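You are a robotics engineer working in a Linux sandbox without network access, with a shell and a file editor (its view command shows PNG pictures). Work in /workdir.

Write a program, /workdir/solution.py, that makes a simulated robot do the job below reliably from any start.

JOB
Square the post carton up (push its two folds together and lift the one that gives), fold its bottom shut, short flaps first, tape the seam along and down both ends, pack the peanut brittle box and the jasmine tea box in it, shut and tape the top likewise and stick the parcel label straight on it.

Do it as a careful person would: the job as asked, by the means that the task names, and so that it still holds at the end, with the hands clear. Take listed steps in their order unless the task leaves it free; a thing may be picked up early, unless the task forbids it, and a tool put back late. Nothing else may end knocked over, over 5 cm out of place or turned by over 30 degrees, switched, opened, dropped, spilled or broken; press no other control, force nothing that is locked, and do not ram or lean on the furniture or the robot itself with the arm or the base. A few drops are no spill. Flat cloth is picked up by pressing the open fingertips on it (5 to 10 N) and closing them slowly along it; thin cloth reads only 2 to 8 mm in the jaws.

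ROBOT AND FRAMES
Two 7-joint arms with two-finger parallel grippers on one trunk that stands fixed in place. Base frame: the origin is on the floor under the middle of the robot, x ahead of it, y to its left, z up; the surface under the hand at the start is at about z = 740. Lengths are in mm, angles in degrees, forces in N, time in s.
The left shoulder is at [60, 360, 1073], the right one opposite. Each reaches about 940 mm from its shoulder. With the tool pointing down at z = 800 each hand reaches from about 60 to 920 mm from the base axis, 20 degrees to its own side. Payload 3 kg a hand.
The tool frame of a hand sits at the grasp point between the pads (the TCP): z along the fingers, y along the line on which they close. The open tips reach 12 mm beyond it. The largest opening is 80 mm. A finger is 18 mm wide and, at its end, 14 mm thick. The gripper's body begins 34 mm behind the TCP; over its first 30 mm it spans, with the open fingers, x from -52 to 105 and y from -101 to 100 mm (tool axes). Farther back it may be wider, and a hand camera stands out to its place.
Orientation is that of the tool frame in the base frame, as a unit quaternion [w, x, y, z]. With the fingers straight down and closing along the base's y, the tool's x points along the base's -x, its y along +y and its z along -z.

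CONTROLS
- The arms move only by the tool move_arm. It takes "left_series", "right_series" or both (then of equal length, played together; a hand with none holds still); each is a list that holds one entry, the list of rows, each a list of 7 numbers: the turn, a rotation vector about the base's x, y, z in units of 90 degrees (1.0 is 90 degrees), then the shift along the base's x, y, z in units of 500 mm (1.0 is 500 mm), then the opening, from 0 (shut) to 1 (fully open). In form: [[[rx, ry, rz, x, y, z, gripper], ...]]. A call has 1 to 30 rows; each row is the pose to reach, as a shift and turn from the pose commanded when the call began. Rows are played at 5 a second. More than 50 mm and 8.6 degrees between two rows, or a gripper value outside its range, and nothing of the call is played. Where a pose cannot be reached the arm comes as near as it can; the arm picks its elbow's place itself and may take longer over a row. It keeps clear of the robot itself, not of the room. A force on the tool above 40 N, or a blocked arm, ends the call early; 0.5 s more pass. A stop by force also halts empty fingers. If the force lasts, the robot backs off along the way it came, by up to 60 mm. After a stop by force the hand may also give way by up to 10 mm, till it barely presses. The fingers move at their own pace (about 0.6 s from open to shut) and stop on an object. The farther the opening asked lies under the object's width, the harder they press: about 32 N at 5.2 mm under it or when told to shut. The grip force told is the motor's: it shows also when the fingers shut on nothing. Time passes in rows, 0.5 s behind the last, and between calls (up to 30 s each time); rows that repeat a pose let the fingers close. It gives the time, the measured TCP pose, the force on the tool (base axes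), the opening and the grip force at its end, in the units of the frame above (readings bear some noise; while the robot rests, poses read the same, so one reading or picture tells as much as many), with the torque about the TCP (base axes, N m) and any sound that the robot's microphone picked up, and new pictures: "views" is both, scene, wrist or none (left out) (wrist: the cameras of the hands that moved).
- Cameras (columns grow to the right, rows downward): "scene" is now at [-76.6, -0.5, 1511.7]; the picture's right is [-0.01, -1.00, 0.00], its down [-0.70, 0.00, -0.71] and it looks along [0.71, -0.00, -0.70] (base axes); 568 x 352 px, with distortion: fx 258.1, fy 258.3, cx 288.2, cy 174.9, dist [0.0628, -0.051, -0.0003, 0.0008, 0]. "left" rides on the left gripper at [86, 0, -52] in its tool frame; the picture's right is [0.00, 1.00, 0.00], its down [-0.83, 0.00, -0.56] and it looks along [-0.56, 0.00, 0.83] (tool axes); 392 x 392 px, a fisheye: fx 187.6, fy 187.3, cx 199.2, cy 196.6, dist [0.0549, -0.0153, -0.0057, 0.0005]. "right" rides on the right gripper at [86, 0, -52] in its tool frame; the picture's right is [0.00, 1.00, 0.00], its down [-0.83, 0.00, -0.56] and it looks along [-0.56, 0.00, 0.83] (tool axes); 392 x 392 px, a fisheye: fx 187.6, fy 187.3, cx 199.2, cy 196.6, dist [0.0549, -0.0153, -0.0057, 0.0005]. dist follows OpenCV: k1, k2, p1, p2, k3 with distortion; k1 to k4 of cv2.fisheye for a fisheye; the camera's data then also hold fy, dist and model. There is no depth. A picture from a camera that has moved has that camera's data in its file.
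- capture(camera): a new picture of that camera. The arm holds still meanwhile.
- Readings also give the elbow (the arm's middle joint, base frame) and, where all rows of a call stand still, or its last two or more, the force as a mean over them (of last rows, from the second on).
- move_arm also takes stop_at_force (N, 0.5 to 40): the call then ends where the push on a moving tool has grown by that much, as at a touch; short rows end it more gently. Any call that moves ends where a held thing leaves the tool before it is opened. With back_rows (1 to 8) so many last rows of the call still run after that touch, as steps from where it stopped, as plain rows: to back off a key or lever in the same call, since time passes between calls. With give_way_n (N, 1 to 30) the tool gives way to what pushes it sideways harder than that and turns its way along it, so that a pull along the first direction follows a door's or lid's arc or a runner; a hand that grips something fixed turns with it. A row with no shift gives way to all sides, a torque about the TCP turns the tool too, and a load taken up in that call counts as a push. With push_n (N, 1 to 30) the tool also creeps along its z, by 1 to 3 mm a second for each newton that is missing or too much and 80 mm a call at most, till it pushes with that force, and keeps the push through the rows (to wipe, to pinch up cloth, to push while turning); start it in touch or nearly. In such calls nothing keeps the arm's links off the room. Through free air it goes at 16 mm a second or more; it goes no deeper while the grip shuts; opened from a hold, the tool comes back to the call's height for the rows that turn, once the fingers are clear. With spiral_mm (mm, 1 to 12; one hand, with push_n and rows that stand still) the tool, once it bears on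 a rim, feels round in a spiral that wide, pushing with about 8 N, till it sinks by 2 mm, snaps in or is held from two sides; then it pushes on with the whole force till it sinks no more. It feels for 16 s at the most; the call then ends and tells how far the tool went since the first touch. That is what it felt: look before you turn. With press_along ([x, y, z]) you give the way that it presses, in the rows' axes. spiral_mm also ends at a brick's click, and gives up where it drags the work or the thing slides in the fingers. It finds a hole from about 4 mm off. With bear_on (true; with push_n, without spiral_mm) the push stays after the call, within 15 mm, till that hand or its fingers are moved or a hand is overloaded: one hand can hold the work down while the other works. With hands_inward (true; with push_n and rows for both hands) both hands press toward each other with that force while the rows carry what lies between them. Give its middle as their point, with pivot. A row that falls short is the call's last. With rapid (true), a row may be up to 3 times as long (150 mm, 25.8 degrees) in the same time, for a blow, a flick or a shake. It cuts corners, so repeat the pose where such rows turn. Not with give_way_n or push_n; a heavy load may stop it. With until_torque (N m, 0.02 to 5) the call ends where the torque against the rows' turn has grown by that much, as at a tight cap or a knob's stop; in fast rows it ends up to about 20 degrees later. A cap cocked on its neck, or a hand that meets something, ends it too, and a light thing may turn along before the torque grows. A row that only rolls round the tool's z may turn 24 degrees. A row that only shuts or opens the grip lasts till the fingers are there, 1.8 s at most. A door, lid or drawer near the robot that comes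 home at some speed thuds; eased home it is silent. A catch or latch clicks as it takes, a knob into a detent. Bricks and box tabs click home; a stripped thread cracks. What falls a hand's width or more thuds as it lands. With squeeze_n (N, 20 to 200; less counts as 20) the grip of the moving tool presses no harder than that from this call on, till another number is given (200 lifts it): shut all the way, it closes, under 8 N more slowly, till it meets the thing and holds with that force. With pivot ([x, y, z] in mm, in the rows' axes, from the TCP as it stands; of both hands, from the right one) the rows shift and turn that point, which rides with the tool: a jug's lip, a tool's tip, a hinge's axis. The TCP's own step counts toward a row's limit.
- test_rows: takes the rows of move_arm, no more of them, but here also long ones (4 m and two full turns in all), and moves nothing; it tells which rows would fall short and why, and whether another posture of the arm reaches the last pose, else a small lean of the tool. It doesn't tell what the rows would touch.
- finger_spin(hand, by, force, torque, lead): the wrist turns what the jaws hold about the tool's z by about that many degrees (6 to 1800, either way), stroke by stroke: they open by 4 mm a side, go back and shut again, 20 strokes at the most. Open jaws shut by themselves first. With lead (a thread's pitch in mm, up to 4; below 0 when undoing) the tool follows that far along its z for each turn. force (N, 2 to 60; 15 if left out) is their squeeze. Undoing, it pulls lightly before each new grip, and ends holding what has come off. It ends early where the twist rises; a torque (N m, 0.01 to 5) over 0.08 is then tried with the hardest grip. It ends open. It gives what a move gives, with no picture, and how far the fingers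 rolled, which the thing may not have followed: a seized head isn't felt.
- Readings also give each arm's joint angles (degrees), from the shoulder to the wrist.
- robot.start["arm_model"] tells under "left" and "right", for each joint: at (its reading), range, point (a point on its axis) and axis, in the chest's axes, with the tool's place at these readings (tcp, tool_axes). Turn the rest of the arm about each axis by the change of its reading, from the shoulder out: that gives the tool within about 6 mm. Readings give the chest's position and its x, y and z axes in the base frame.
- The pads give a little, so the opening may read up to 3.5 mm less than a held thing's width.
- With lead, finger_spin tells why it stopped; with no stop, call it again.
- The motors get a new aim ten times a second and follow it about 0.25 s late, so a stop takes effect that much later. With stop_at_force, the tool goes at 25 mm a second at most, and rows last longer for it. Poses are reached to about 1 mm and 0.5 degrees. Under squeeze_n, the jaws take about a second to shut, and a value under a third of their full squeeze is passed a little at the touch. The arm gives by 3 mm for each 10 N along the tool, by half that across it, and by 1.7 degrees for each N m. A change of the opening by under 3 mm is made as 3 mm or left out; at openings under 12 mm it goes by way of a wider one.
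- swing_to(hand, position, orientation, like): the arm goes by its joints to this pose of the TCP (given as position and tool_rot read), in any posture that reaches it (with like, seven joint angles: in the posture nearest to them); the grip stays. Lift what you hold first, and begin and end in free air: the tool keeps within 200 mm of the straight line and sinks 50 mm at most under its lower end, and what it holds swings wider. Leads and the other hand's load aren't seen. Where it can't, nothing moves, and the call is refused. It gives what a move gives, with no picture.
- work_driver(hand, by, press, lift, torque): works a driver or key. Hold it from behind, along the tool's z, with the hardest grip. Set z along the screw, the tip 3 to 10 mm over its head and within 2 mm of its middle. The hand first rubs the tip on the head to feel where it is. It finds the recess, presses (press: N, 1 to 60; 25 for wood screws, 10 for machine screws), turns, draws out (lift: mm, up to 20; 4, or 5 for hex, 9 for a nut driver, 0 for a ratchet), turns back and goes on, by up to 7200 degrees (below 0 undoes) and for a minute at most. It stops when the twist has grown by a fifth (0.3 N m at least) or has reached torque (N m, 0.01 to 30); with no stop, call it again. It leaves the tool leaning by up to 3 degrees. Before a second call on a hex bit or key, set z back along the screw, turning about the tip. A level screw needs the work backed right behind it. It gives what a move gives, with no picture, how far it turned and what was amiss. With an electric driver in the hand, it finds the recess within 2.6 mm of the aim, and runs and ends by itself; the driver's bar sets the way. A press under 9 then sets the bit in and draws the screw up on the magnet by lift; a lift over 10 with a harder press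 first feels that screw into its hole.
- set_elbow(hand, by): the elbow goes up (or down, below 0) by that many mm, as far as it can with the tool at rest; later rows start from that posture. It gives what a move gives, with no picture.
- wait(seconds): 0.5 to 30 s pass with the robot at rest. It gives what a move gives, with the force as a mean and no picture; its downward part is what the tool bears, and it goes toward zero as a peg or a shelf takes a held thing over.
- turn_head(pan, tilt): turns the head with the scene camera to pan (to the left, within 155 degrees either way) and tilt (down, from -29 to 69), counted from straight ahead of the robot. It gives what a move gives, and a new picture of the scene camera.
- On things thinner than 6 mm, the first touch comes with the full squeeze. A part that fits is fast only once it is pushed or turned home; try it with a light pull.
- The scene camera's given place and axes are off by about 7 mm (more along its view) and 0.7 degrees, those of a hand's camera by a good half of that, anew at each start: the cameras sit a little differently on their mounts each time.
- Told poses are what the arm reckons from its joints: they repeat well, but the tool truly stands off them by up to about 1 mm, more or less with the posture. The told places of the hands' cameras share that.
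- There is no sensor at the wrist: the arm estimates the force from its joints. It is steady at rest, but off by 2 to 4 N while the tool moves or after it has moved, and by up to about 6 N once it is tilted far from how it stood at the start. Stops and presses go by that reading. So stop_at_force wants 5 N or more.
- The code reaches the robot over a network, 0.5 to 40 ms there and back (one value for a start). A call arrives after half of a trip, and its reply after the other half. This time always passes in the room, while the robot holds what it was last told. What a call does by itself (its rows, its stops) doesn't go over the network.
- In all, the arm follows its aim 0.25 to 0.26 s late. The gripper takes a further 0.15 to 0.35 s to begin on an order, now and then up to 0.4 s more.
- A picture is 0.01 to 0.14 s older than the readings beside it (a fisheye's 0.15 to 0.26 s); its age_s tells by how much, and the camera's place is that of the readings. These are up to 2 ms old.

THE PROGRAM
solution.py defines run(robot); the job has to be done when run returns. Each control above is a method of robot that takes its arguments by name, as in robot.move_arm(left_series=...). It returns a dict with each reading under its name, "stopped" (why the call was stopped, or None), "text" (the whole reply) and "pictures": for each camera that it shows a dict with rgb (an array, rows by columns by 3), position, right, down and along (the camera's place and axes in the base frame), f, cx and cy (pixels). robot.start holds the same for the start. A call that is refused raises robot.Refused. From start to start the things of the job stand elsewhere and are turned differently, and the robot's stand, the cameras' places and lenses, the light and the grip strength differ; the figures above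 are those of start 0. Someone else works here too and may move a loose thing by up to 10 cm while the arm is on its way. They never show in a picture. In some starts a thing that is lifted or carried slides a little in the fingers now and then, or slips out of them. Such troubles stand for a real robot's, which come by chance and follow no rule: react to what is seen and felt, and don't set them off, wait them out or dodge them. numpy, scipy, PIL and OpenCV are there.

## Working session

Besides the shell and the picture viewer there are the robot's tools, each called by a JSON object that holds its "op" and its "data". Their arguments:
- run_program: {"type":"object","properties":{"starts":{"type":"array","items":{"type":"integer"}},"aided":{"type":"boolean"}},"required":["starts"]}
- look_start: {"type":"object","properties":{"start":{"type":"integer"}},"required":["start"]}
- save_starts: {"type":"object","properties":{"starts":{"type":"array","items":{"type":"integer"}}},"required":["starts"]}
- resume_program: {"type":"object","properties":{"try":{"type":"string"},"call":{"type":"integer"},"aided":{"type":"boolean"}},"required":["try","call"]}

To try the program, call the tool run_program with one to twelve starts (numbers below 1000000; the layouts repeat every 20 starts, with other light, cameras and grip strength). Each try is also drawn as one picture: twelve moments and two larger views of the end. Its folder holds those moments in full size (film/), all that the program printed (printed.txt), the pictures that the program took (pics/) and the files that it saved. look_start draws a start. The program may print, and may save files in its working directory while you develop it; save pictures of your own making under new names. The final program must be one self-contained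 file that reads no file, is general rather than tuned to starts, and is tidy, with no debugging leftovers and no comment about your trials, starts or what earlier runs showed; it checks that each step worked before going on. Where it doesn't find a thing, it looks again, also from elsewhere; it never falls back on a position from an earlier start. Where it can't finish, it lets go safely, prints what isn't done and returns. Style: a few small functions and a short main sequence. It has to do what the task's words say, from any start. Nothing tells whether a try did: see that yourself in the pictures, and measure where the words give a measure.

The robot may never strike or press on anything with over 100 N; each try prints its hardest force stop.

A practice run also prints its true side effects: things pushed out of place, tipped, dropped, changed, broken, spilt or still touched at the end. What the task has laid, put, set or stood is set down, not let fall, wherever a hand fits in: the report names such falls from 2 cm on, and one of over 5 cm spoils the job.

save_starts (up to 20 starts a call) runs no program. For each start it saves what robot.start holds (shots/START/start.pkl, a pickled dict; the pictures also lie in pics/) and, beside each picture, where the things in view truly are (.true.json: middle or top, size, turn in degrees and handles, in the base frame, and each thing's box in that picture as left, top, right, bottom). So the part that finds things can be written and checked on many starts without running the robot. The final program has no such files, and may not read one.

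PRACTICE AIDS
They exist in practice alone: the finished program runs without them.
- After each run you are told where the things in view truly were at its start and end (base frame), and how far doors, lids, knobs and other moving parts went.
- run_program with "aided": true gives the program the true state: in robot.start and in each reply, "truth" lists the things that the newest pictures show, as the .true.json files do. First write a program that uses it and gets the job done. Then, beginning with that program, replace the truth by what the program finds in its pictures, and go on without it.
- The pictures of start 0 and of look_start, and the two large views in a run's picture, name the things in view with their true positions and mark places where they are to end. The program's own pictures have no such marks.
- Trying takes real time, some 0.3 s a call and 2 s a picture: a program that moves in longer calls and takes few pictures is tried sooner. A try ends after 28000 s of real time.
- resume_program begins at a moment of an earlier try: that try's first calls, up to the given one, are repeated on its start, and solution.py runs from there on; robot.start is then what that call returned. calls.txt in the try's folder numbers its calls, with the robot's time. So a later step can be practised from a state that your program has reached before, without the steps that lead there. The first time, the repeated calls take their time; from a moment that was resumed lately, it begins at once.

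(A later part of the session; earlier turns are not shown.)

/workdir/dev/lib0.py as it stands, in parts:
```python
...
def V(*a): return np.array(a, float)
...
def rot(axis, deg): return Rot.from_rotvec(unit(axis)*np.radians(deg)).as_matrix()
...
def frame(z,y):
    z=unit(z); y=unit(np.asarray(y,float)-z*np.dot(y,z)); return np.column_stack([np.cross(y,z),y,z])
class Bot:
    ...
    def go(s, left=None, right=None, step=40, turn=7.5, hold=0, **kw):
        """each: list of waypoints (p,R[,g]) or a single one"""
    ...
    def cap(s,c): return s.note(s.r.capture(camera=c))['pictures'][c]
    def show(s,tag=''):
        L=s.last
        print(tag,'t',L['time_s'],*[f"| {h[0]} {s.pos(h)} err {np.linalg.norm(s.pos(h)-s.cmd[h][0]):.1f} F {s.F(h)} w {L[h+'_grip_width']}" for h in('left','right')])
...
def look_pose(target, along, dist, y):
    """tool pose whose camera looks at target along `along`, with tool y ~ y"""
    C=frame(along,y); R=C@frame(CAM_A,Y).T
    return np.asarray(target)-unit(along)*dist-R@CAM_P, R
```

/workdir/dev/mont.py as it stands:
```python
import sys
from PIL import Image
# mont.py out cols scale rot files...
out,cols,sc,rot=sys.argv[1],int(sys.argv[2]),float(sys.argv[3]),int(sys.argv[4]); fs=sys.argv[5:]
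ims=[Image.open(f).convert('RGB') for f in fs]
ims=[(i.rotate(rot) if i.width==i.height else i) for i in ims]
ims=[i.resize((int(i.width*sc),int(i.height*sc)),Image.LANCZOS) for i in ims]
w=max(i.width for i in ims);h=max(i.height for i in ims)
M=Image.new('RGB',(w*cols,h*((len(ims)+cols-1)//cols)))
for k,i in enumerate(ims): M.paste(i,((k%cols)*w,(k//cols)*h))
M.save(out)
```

View /tmp/a.png

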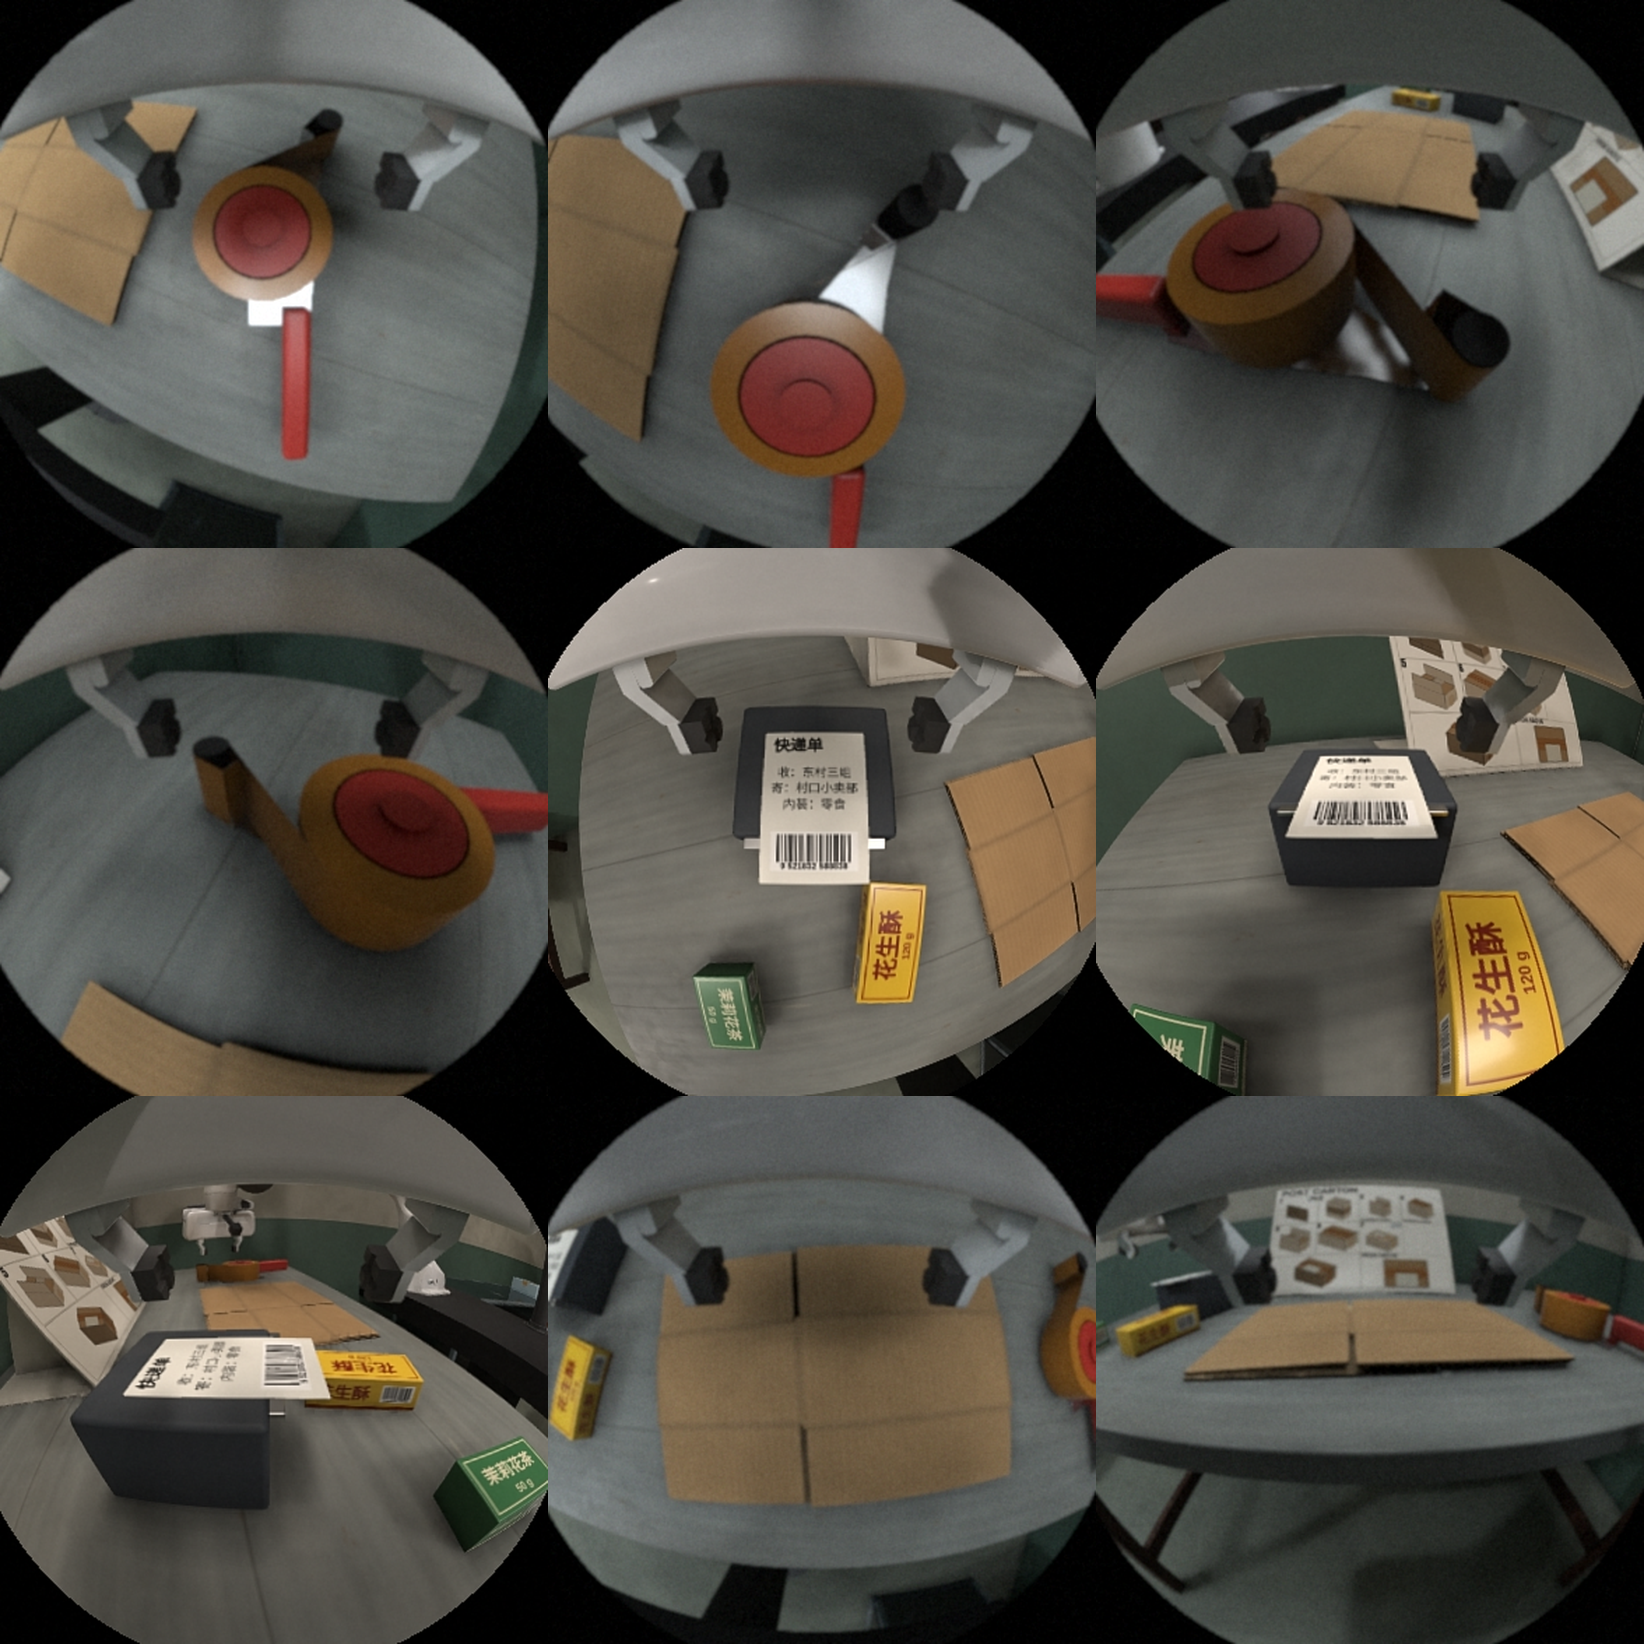

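View /workdir/runs/003_start4/film.png

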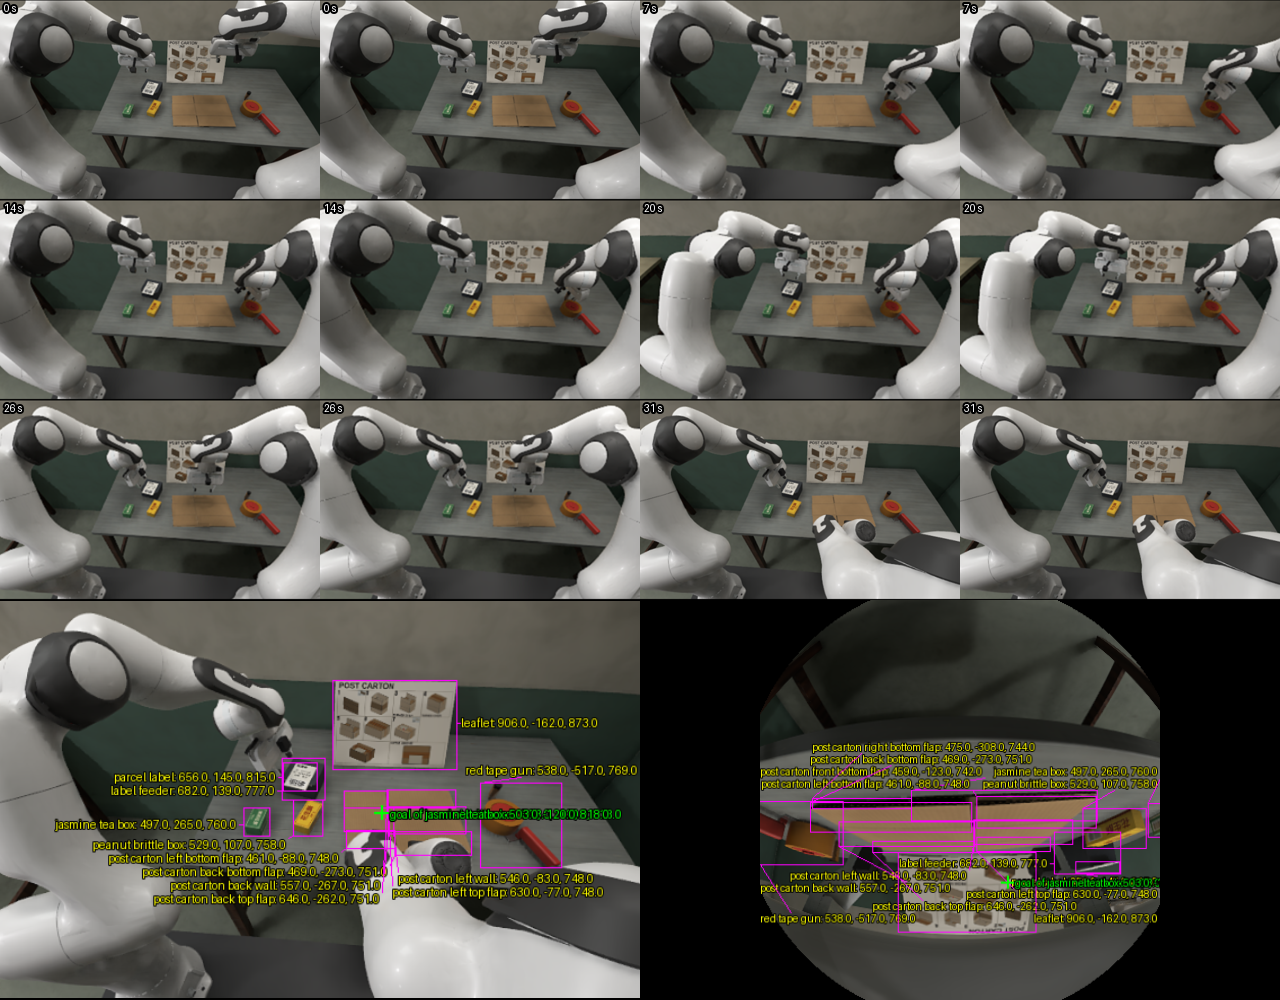

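```bash
cd /workdir/dev && python3 -c "
from PIL import Image
import glob
for f in sorted(glob.glob('/workdir/runs/003_start4/film/*'))[-2:]+['/workdir/runs/003_start4/film.png']: print(f,Image.open(f).size)"
cat > t1.py <<'EOF'
def run(robot):
    b=Bot(robot)
    T=b.truth
    g=T['red tape gun']; c=V(*g['centre']); h=V(*g['handles'][0])
    a=np.radians(g['yaw']); fw=V(np.cos(a),np.sin(a),0); lt=np.cross(Z,fw)
    R=frame(-Z,lt); p=h+fw*0
    b.go(right=(p+Z*100,R,1)); b.go(right=(p+Z*2,R,1),step=20); b.go(right=(None,None,0),hold=3); b.show(); print(b.last['right_gripper_force'])
    b.cap('right')
    b.go(right=(p+Z*150,R),step=20,hold=1);b.show(); print(b.last['right_moment'])
    # gun pointing left
    R2=frame(-Z,-X); p2=V(520,-250,950)
    b.go(right=(p2,R2),hold=1,views='scene');b.show()
    M=R2@R.T; tip=p2+M@(c+fw*135-p)
    print([t for t in b.last['truth'] if 'gun' in t['name']])
    for al,y in[(-Z-Y*.3,X),(-Y-Z*.3,X),(-Y-X*.7-Z*.4,X),(-Y+X*1-Z*.4,X),(X-Y*.3-Z*.2,Y)]:
        b.go(left=look_pose(tip,al,190,y),hold=1)
        b.go(left=look_pose(tip,al,140,y),hold=1); b.show(); b.cap('left')
        b.go(left=look_pose(tip,al,190,y),hold=1)
EOF
cat lib0.py t1.py > ../solution.py
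```

```text
/workdir/runs/003_start4/film/10_31s.png (640, 400)
/workdir/runs/003_start4/film/11_31s.png (640, 400)
/workdir/runs/003_start4/film.png (1280, 1000)
```

{"op": "run_program", "data": {"starts": [4], "aided": true}}

```text
start 4: the program ran to its end; ended at 35 s after 26 calls; force stops 0; side effects: pc gun is still touched; picture: runs/004_start4/film.png
truly, at the start (base frame, mm): post carton middle [548.0, -118.0, 742.0], turned -86.0 degrees; peanut brittle box middle [529.0, 107.0, 758.0], turned -19.0 degrees; post carton inside top [503.0, -120.0, 818.0], turned -86.0 degrees; jasmine tea box middle [497.0, 265.0, 760.0], turned 174.0 degrees; parcel label middle [656.0, 145.0, 815.0], turned -103.0 degrees; label feeder middle [682.0, 139.0, 777.0], turned -103.0 degrees; post carton back top flap middle [646.0, -262.0, 751.0], turned to 0.0 degrees (shut 90.0, open 0.0); post carton back wall middle [557.0, -267.0, 751.0], turned to 178.0 degrees (shut 90.0, open 0.0); post carton back bottom flap middle [469.0, -273.0, 751.0], turned to 0.0 degrees (shut 90.0, open 0.0); post carton left top flap middle [630.0, -77.0, 748.0], turned to 0.0 degrees (shut 90.0, open 0.0); post carton front top flap middle [636.0, -112.0, 742.0], turned to 0.0 degrees (shut 90.0, open 0.0); post carton left wall middle [546.0, -83.0, 748.0], turned to 2.0 degrees (shut 90.0, open 0.0); red tape gun middle [538.0, -517.0, 769.0], turned 21.0 degrees; post carton front bottom flap middle [459.0, -123.0, 742.0], turned to 0.0 degrees (shut 90.0, open 0.0); leaflet middle [906.0, -162.0, 873.0], turned -88.0 degrees; post carton left bottom flap middle [461.0, -88.0, 748.0], turned to 0.0 degrees (shut 90.0, open 0.0)
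truly, at the end (base frame, mm): post carton middle [548.0, -118.0, 742.0], turned -86.0 degrees; peanut brittle box middle [529.0, 107.0, 758.0], turned -19.0 degrees; post carton inside top [503.0, -120.0, 818.0], turned -86.0 degrees; jasmine tea box middle [497.0, 265.0, 760.0], turned 174.0 degrees; parcel label middle [656.0, 145.0, 815.0], turned -103.0 degrees; red tape gun middle [502.0, -179.0, 888.0], turned 90.0 degrees; post carton back wall middle [557.0, -267.0, 751.0], turned to 178.0 degrees (shut 90.0, open 0.0); post carton back bottom flap middle [469.0, -273.0, 751.0], turned to 0.0 degrees (shut 90.0, open 0.0); post carton back top flap middle [646.0, -262.0, 751.0], turned to 0.0 degrees (shut 90.0, open 0.0); post carton front bottom flap middle [459.0, -123.0, 742.0], turned to 0.0 degrees (shut 90.0, open 0.0); post carton left wall middle [546.0, -83.0, 748.0], turned to 2.0 degrees (shut 90.0, open 0.0); post carton left bottom flap middle [461.0, -88.0, 748.0], turned to 0.0 degrees (shut 90.0, open 0.0); post carton front top flap middle [636.0, -112.0, 742.0], turned to 0.0 degrees (shut 90.0, open 0.0); post carton left top flap middle [630.0, -77.0, 748.0], turned to 0.0 degrees (shut 90.0, open 0.0); label feeder middle [682.0, 139.0, 777.0], turned -103.0 degrees; leaflet middle [906.0, -162.0, 873.0], turned -88.0 degrees
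truly, parts that move: post carton back top flap turns from 90 (shut) to 0 (open) degrees: 0 at the start, 0 to 0 on the way, 0 at the end; post carton back wall turns from 90 (shut) to 0 (open) degrees: 178 at the start, 178 to 178 on the way, 178 at the end; post carton back bottom flap turns from 90 (shut) to 0 (open) degrees: 0 at the start, 0 to 0 on the way, 0 at the end; post carton left top flap turns from 90 (shut) to 0 (open) degrees: 0 at the start, 0 to 0 on the way, 0 at the end; post carton front top flap turns from 90 (shut) to 0 (open) degrees: 0 at the start, 0 to 0 on the way, 0 at the end; post carton left wall turns from 90 (shut) to 0 (open) degrees: 2 at the start, 2 to 2 on the way, 2 at the end; post carton front bottom flap turns from 90 (shut) to 0 (open) degrees: 0 at the start, 0 to 0 on the way, 0 at the end; post carton left bottom flap turns from 90 (shut) to 0 (open) degrees: 0 at the start, 0 to 0 on the way, 0 at the end
 t 6.0 | l [631.2 203.4 980.5] err 0.1 F [-1.3  0.7  0.4] w 80.1 | r [ 456.4 -567.2  770.6] err 0.7 F [ 0.3 -0.3 -0.1] w 21.9
28.3
 t 8.5 | l [631.3 203.4 980.5] err 0.1 F [ 1.4 -0.7 -1.2] w 80.1 | r [ 456.6 -567.6  918.8] err 0.7 F [ 0.4  1.  -2.1] w 21.9
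[-0.39, 0.36, 0.21]
 t 11.6 | l [631.5 203.1 980.4] err 0.5 F [ 0.9 -0.8 -0.2] w 80.1 | r [ 519.4 -250.5  949.8] err 0.8 F [ 0.8  1.4 -5.6] w 21.9
[{'name': 'red tape gun', 'centre': [502.0, -178.0, 888.0], 'size': [307.0, 125.0, 58.0], 'yaw': 90.0, 'tilt': 39, 'foot_top_z': [769.0, 1008.0], 'handles': [[519.0, -251.0, 947.0]]}]
 t 16.1 | l [ 502.4  -47.9 1008.9] err 0.4 F [ 1.2 -0.5  0.2] w 80.1 | r [ 519.6 -250.7  950.1] err 0.8 F [ 0.4  0.  -4.7] w 21.9
 t 20.6 | l [ 502.6   13.1 1004. ] err 0.3 F [-0.7 -1.7  5.1] w 80.1 | r [ 519.6 -250.6  950.1] err 0.7 F [-0.3  0.5 -3.3] w 21.9
 t 24.6 | l [ 529.     0.5 1004.2] err 0.4 F [ 0.  -1.4  1.1] w 80.1 | r [ 519.5 -250.6  950.2] err 0.8 F [ 2.4  0.5 -3.3] w 21.9
 t 29.9 | l [ 469.1   -4.5 1002.1] err 0.6 F [ 2.6 -1.1  2.6] w 80.1 | r [ 519.6 -250.6  950.2] err 0.7 F [ 1.   0.2 -5.9] w 21.9
 t 34.0 | l [465.   -8.6 999.8] err 1.0 F [ 2.4 -1.5  2.3] w 80.1 | r [ 519.7 -250.5  950.2] err 0.6 F [-0.5  0.4 -4.5] w 21.9
```

```bash
cd /workdir; python3 dev/mont.py /tmp/a.png 3 1.3 180 $(ls runs/004_start4/pics/*left.png | tail -5) $(ls runs/004_start4/pics/*right.png | tail -1)
```

```text
(no output)
```

View /tmp/a.png

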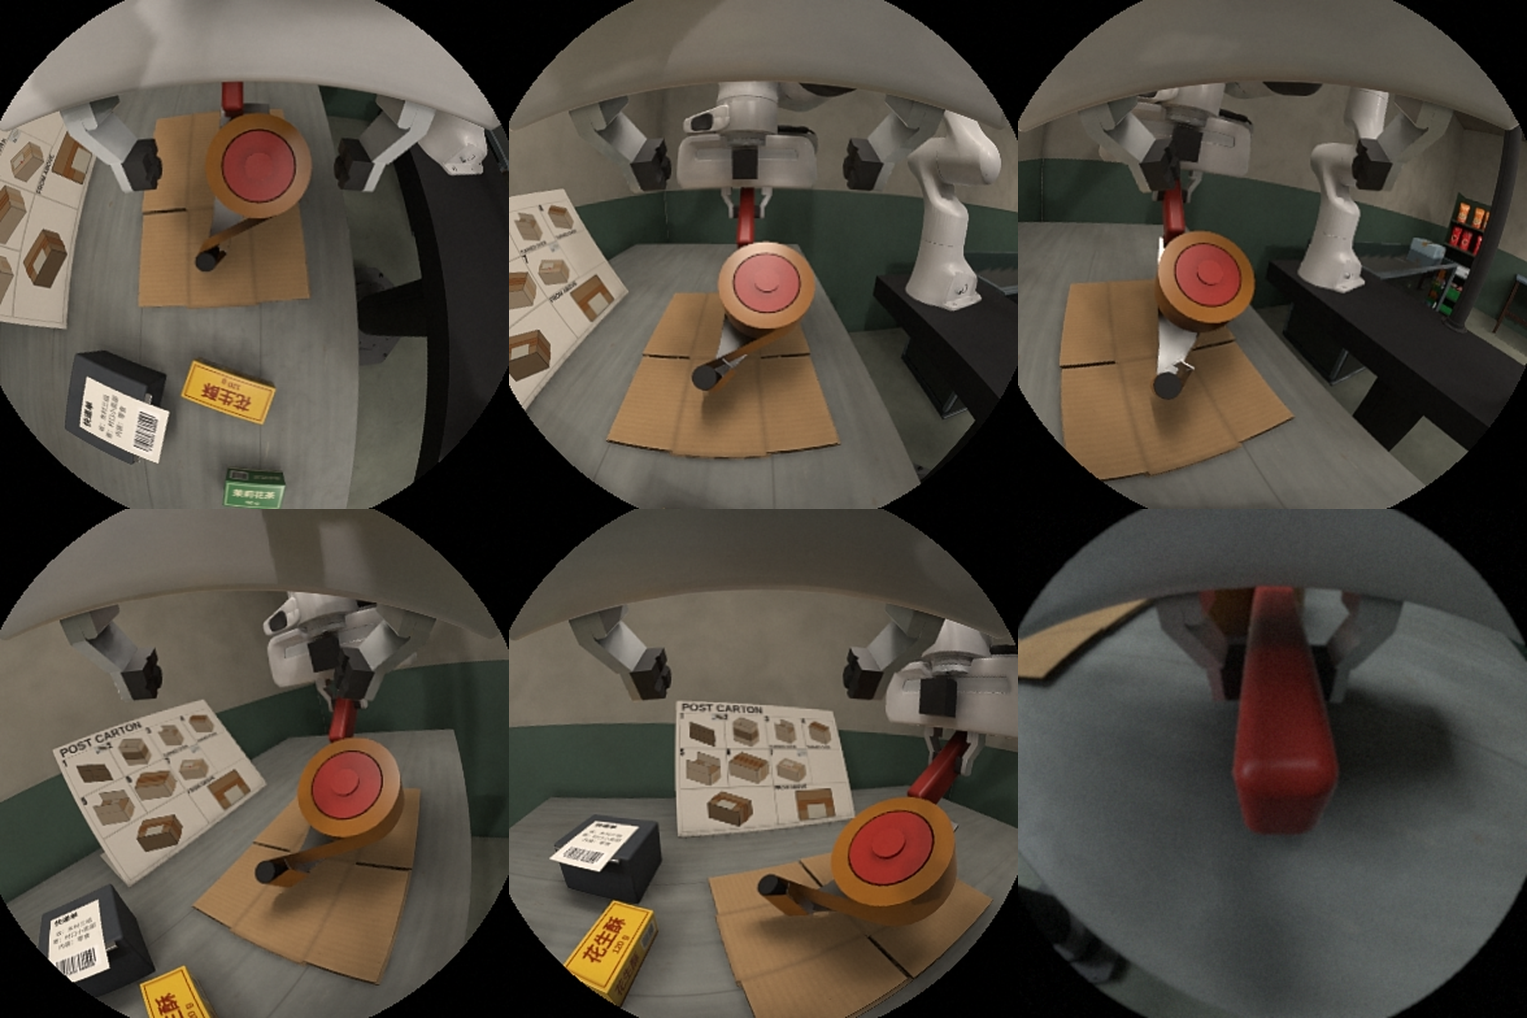

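```bash
cd /workdir; python3 -c "
import cv2,numpy as np
for s in range(20):
    o=[]
    for c in ['scene','left','right']:
        g=cv2.imread(f'shots/{s}/pics/000_{c}.png',0).astype(np.float32)
        a=np.abs(cv2.Sobel(g,-1,1,0))+np.abs(cv2.Sobel(g,-1,0,1)); g2=cv2.GaussianBlur(g,(0,0),1.5); b=np.abs(cv2.Sobel(g2,-1,1,0))+np.abs(cv2.Sobel(g2,-1,0,1))
        if c!='scene': a=a[70:320,70:320]; b=b[70:320,70:320]
        o.append((round(float(np.percentile(a,99.5)/np.percentile(b,99.5)),2), round(float(np.median(np.abs(g-g2))),1), int(g.mean())))
    print(s,o)
"
```

```text
0 [(1.87, 1.0, 107), (1.47, 0.8, 69), (1.48, 0.7, 102)]
1 [(2.02, 1.9, 101), (1.74, 1.1, 104), (1.67, 1.1, 92)]
2 [(1.84, 1.5, 101), (1.61, 1.1, 80), (2.0, 0.9, 103)]
3 [(2.02, 1.5, 94), (1.41, 1.0, 102), (1.87, 0.8, 91)]
4 [(1.86, 0.9, 87), (2.02, 0.9, 93), (1.5, 1.3, 84)]
5 [(1.81, 1.5, 101), (1.42, 1.4, 90), (1.66, 0.8, 83)]
6 [(2.05, 0.9, 104), (1.89, 1.0, 79), (1.57, 1.3, 86)]
7 [(1.77, 1.6, 87), (1.67, 1.0, 80), (1.75, 1.2, 92)]
8 [(1.9, 0.8, 100), (1.61, 1.4, 85), (1.7, 1.2, 100)]
9 [(1.99, 0.9, 93), (1.62, 1.4, 71), (1.97, 1.4, 77)]
10 [(1.77, 1.6, 110), (1.73, 1.2, 86), (1.72, 1.2, 90)]
11 [(1.8, 1.1, 103), (1.62, 1.0, 80), (1.65, 1.1, 93)]
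12 [(1.96, 1.5, 105), (1.53, 1.4, 97), (1.46, 1.4, 103)]
13 [(1.71, 1.6, 91), (1.5, 1.1, 86), (1.88, 0.7, 64)]
14 [(1.83, 0.7, 94), (1.85, 0.9, 88), (1.49, 1.0, 89)]
15 [(1.85, 1.4, 86), (1.88, 1.0, 79), (1.97, 1.6, 94)]
16 [(2.02, 0.8, 92), (1.92, 1.4, 85), (1.71, 1.2, 89)]
17 [(1.81, 1.3, 117), (1.69, 1.5, 105), (1.64, 1.4, 99)]
18 [(1.97, 2.0, 108), (1.93, 1.3, 84), (1.59, 1.3, 90)]
19 [(2.01, 1.4, 103), (1.9, 0.8, 92), (1.85, 1.0, 97)]
```

```bash
cd /workdir/dev; cat > t1.py <<'EOF'
def run(robot):
    b=Bot(robot)
    T=b.truth
    g=T['red tape gun']; c=V(*g['centre']); h=V(*g['handles'][0])
    a=np.radians(g['yaw']); fw=V(np.cos(a),np.sin(a),0); lt=np.cross(Z,fw)
    R=frame(-Z,lt)
    b.go(right=look_pose(c,-Z+fw*.01,260,lt),hold=1); b.show(); b.cap('right')
    b.go(right=look_pose(c-fw*60,-Z+fw*.01,160,lt),hold=1); b.show(); b.cap('right')
    tip=c+fw*130-lt*40
    b.go(right=(tip+fw*80+Z*100,R))
    b.go(right=(tip+fw*80+Z*45,R),hold=1); b.show(); b.cap('right')
    b.go(right=(tip+fw*60+Z*45+lt*15,R),hold=1); b.show(); b.cap('right')
    for ang in (-40,-90,-130):
        M=rot(Z,ang)
        b.go(right=(tip+Z*100,M@R))
        b.go(right=(tip+M@fw*10+Z*45,M@R),hold=1); b.show(); b.cap('right')
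    for ang in (0,60,110):
        M=rot(Z,ang)
        b.go(right=(tip+Z*100,M@R))
        if ang: b.go(right=(tip+M@fw*10+Z*45,M@R),hold=1); b.show(); b.cap('right')
    print(g)
EOF
cat lib0.py t1.py > ../solution.py
```

```text
(no output)
```

{"op": "run_program", "data": {"starts": [19], "aided": true}}

```text
start 19: the program ran to its end; ended at 27 s after 25 calls; force stops 1, the hardest at 40 N; side effects: none; picture: runs/005_start19/film.png
truly, at the start (base frame, mm): post carton middle [642.0, -225.0, 742.0], turned -90.0 degrees; peanut brittle box middle [614.0, 32.0, 758.0], turned -96.0 degrees; post carton inside top [597.0, -225.0, 818.0], turned -90.0 degrees; jasmine tea box middle [525.0, 179.0, 760.0], turned 162.0 degrees; parcel label middle [717.0, 30.0, 815.0], turned -90.0 degrees; post carton back bottom flap middle [553.0, -375.0, 751.0], turned to 0.0 degrees (shut 90.0, open 0.0); label feeder middle [743.0, 30.0, 777.0], turned -90.0 degrees; post carton front bottom flap middle [553.0, -225.0, 742.0], turned to 0.0 degrees (shut 90.0, open 0.0); post carton left bottom flap middle [557.0, -190.0, 748.0], turned to 0.0 degrees (shut 90.0, open 0.0); post carton back wall middle [642.0, -375.0, 751.0], turned to 178.0 degrees (shut 90.0, open 0.0); post carton left wall middle [642.0, -190.0, 748.0], turned to 2.0 degrees (shut 90.0, open 0.0); post carton back top flap middle [731.0, -375.0, 751.0], turned to 0.0 degrees (shut 90.0, open 0.0); post carton front top flap middle [731.0, -225.0, 742.0], turned to 0.0 degrees (shut 90.0, open 0.0); post carton left top flap middle [727.0, -190.0, 748.0], turned to 0.0 degrees (shut 90.0, open 0.0); red tape gun middle [651.0, -636.0, 769.0], turned 10.0 degrees
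truly, at the end (base frame, mm): post carton middle [642.0, -225.0, 742.0], turned -90.0 degrees; peanut brittle box middle [614.0, 32.0, 758.0], turned -96.0 degrees; post carton inside top [597.0, -225.0, 818.0], turned -90.0 degrees; jasmine tea box middle [525.0, 179.0, 760.0], turned 162.0 degrees; parcel label middle [717.0, 30.0, 815.0], turned -90.0 degrees; red tape gun middle [654.0, -639.0, 769.0], turned 10.0 degrees; post carton right top flap middle [727.0, -410.0, 744.0], turned to -0.0 degrees (shut 90.0, open 0.0); label feeder middle [743.0, 30.0, 777.0], turned -90.0 degrees; post carton right wall middle [642.0, -410.0, 744.0], turned to 2.0 degrees (shut 90.0, open 0.0); post carton back top flap middle [731.0, -375.0, 751.0], turned to 0.0 degrees (shut 90.0, open 0.0); post carton back wall middle [642.0, -375.0, 751.0], turned to 178.0 degrees (shut 90.0, open 0.0); post carton right bottom flap middle [557.0, -410.0, 744.0], turned to -0.0 degrees (shut 90.0, open 0.0); post carton back bottom flap middle [553.0, -375.0, 751.0], turned to 0.0 degrees (shut 90.0, open 0.0); leaflet middle [991.0, -300.0, 873.0], turned -90.0 degrees; post carton front top flap middle [731.0, -225.0, 742.0], turned to 0.0 degrees (shut 90.0, open 0.0); post carton left wall middle [642.0, -190.0, 748.0], turned to 2.0 degrees (shut 90.0, open 0.0)
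truly, parts that move: post carton back bottom flap turns from 90 (shut) to 0 (open) degrees: 0 at the start, 0 to 0 on the way, 0 at the end; post carton front bottom flap turns from 90 (shut) to 0 (open) degrees: 0 at the start, 0 to 0 on the way, 0 at the end; post carton left bottom flap turns from 90 (shut) to 0 (open) degrees: 0 at the start, 0 to 0 on the way, 0 at the end; post carton back wall turns from 90 (shut) to 0 (open) degrees: 178 at the start, 178 to 178 on the way, 178 at the end; post carton left wall turns from 90 (shut) to 0 (open) degrees: 2 at the start, 2 to 2 on the way, 2 at the end; post carton back top flap turns from 90 (shut) to 0 (open) degrees: 0 at the start, 0 to 0 on the way, 0 at the end; post carton front top flap turns from 90 (shut) to 0 (open) degrees: 0 at the start, 0 to 0 on the way, 0 at the end; post carton left top flap turns from 90 (shut) to 0 (open) degrees: 0 at the start, 0 to 0 on the way, 0 at the end
 t 2.9 | l [ 684.5  142.5 1025.7] err 0.1 F [ 1.9 -1.6 -3. ] w 79.9 | r [ 689.9 -628.9  937.7] err 0.8 F [ 1.8 -0.5  0. ] w 79.9
 t 4.2 | l [ 684.4  142.3 1025.7] err 0.3 F [ 2.  -0.8 -2.6] w 79.9 | r [ 632.8 -639.8  837.9] err 0.6 F [ 1.9 -0.5 -0.2] w 79.9
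 t 6.9 | l [ 684.3  142.4 1025.7] err 0.2 F [ 1.2  1.9 -3.8] w 79.9 | r [ 768.3 -637.9  802. ] err 97.2 F [ 0.1 -1.9  1.1] w 79.9
 t 7.8 | l [ 684.4  142.3 1025.7] err 0.3 F [-0.6  1.1 -2.4] w 79.9 | r [ 761.4 -634.2  801.4] err 82.3 F [-0.3 -2.2  1.1] w 79.9
 t 9.8 | l [ 684.3  142.5 1025.7] err 0.1 F [ 0.2  0.2 -2.2] w 79.9 | r [ 760.6 -642.4  765.6] err 61.1 F [ 1.8 -1.4  5.8] w 79.9
STOP stopped in row 3 (right hand): the force on the tool passed its limit at 40 N (the readings are from after the stop); the commanded pose is now the measured one
 t 12.7 | l [ 684.3  142.3 1025.9] err 0.4 F [ 1.5  0.2 -1.5] w 79.9 | r [ 755.6 -644.5  805. ] err 0.0 F [0.  0.9 4.8] w 79.9
 t 16.4 | l [ 684.4  142.3 1025.6] err 0.3 F [ 2.3 -0.3 -1.9] w 79.9 | r [ 781.3 -661.3  812.5] err 1.5 F [ 1.7 -0.3  1.3] w 79.9
 t 24.1 | l [ 684.5  142.4 1025.6] err 0.2 F [ 1.8 -0.1 -2.7] w 79.9 | r [ 789.5 -643.   812.4] err 1.7 F [ 0.5 -1.8 -1. ] w 79.9
 t 27.1 | l [ 684.4  142.3 1025.7] err 0.3 F [ 2.  -1.4 -2.6] w 79.9 | r [ 780.9 -643.7  812.9] err 1.2 F [ 0.9  0.4 -1. ] w 79.9
{'name': 'red tape gun', 'centre': [651.0, -636.0, 769.0], 'size': [307.0, 125.0, 58.0], 'yaw': 10.0, 'tilt': 0, 'foot_top_z': [740.0, 798.0], 'handles': [[562.0, -669.0, 769.0]]}
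```

```bash
cd /workdir; python3 dev/mont.py /tmp/a.png 3 1.3 180 $(ls runs/005_start19/pics/*right.png | tail -9)
```

```text
(no output)
```

View /tmp/a.png

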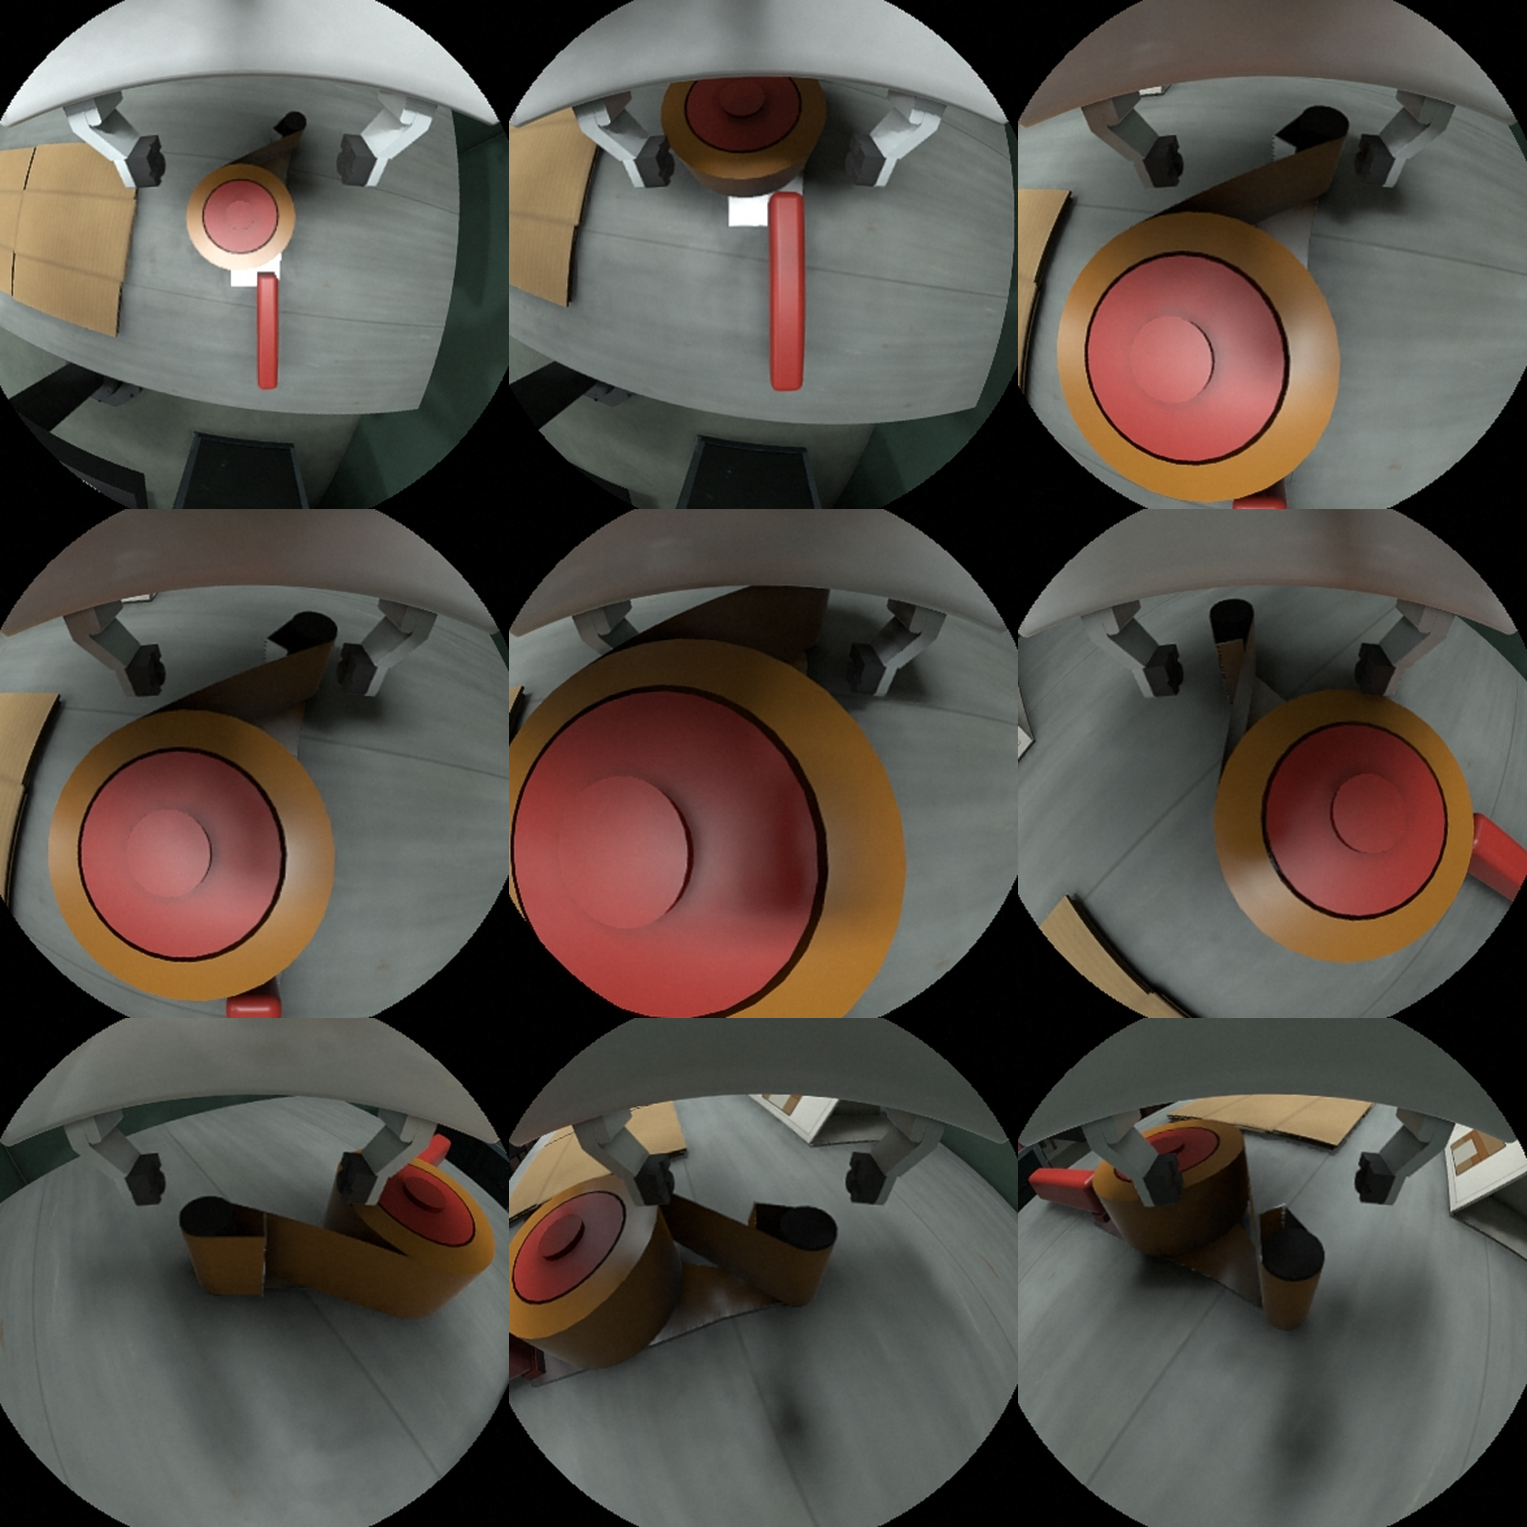

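```bash
cd /workdir/dev; cat > cam.py <<'EOF'
import numpy as np, cv2, json
def load(path):
    path=path.replace('.png',''); d=json.load(open(path+'.json')); d={k:(np.array(v) if isinstance(v,list) else v) for k,v in d.items()}
    d['rgb']=cv2.imread(path+'.png')[...,::-1].copy(); return d
def project(c,P):
    P=np.asarray(P,float)-c['position']; x,y,z=P@c['right'],P@c['down'],P@c['along']; k=c['dist']
    if c['model']=='fisheye':
        r=np.hypot(x,y)+1e-9; t=np.arctan2(r,z); t2=t*t; s=t*(1+t2*(k[0]+t2*(k[1]+t2*(k[2]+t2*k[3]))))/r; u,v=x*s,y*s
    else:
        x,y=x/z,y/z; r2=x*x+y*y; s=1+r2*(k[0]+r2*(k[1]+r2*k[4])); u=x*s+2*k[2]*x*y+k[3]*(r2+2*x*x); v=y*s+k[2]*(r2+2*y*y)+2*k[3]*x*y
    return np.stack([u*c['f']+c['cx'],v*c['fy']+c['cy']],-1)
def ray(c,uv):
    uv=np.asarray(uv,float).reshape(-1,1,2); K=np.array([[c['f'],0,c['cx']],[0,c['fy'],c['cy']],[0,0,1]])
    n=(cv2.fisheye.undistortPoints(uv,K,np.array(c['dist'],float)) if c['model']=='fisheye' else cv2.undistortPoints(uv,K,np.array(c['dist'],float))).reshape(-1,2)
    d=n[:,:1]*c['right']+n[:,1:]*c['down']+c['along']; return d/np.linalg.norm(d,axis=1,keepdims=True)
def rectify(c,o,a,b,ar,br,res=1.0,grid=0):
    """plane o + a*A + b*B; a -> columns, b -> rows upward"""
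    A=np.arange(ar[0],ar[1],res); B=np.arange(br[1],br[0],-res)
    P=o+A[None,:,None]*a+B[:,None,None]*b; uv=project(c,P).astype(np.float32)
    im=cv2.remap(c['rgb'],uv[...,0],uv[...,1],cv2.INTER_CUBIC)
    if grid:
        ov=im.copy()
        for g in range(int(np.ceil(ar[0]/grid))*grid,int(ar[1]),grid):
            x=int(round((g-ar[0])/res)); cv2.line(ov,(x,0),(x,im.shape[0]),(0,255,255),1)
        for g in range(int(np.ceil(br[0]/grid))*grid,int(br[1]),grid):
            y=int(round((br[1]-g)/res)); cv2.line(ov,(0,y),(im.shape[1],y),(0,255,255),1)
        im=cv2.addWeighted(im,.75,ov,.25,0)
        for g in range(int(np.ceil(ar[0]/grid))*grid,int(ar[1]),grid): cv2.putText(im,str(g),(int((g-ar[0])/res),12),0,.35,(255,255,0))
        for g in range(int(np.ceil(br[0]/grid))*grid,int(br[1]),grid): cv2.putText(im,str(g),(0,int((br[1]-g)/res)),0,.35,(255,255,0))
    return im
def save(p,im): cv2.imwrite(p,np.ascontiguousarray(im[...,::-1]))
def gam(im,g=.6): return (255*(im/255.)**g).astype(np.uint8)
EOF
python3 - <<'EOF'
from cam import *
import glob
fs=sorted(glob.glob('../runs/005_start19/pics/*right.png'))[1:]
a=np.radians(10); fw=np.array([np.cos(a),np.sin(a),0]); lt=np.array([-fw[1],fw[0],0])
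C=[load(f) for f in fs]
for c in C: c['rgb']=gam(c['rgb'])
o=np.array([651,-636,0.]); o2=np.array([654,-639,0.]); Z=np.array([0,0,1.])
r1=np.hstack([rectify(C[0],o+Z*793,fw,lt,(-170,170),(-80,80),.45,20),rectify(C[1],o+Z*785,fw,lt,(-170,170),(-80,80),.45,20)])
r2=np.hstack([rectify(C[i],oo+Z*793,fw,lt,(90,170),(-80,0),.2,10) for i,oo in((2,o),(6,o2),(7,o2),(8,o2))])
save('/tmp/a.png',np.vstack([r1,r2[:,:r1.shape[1]]]))
EOF
```

```text
(no output)
```

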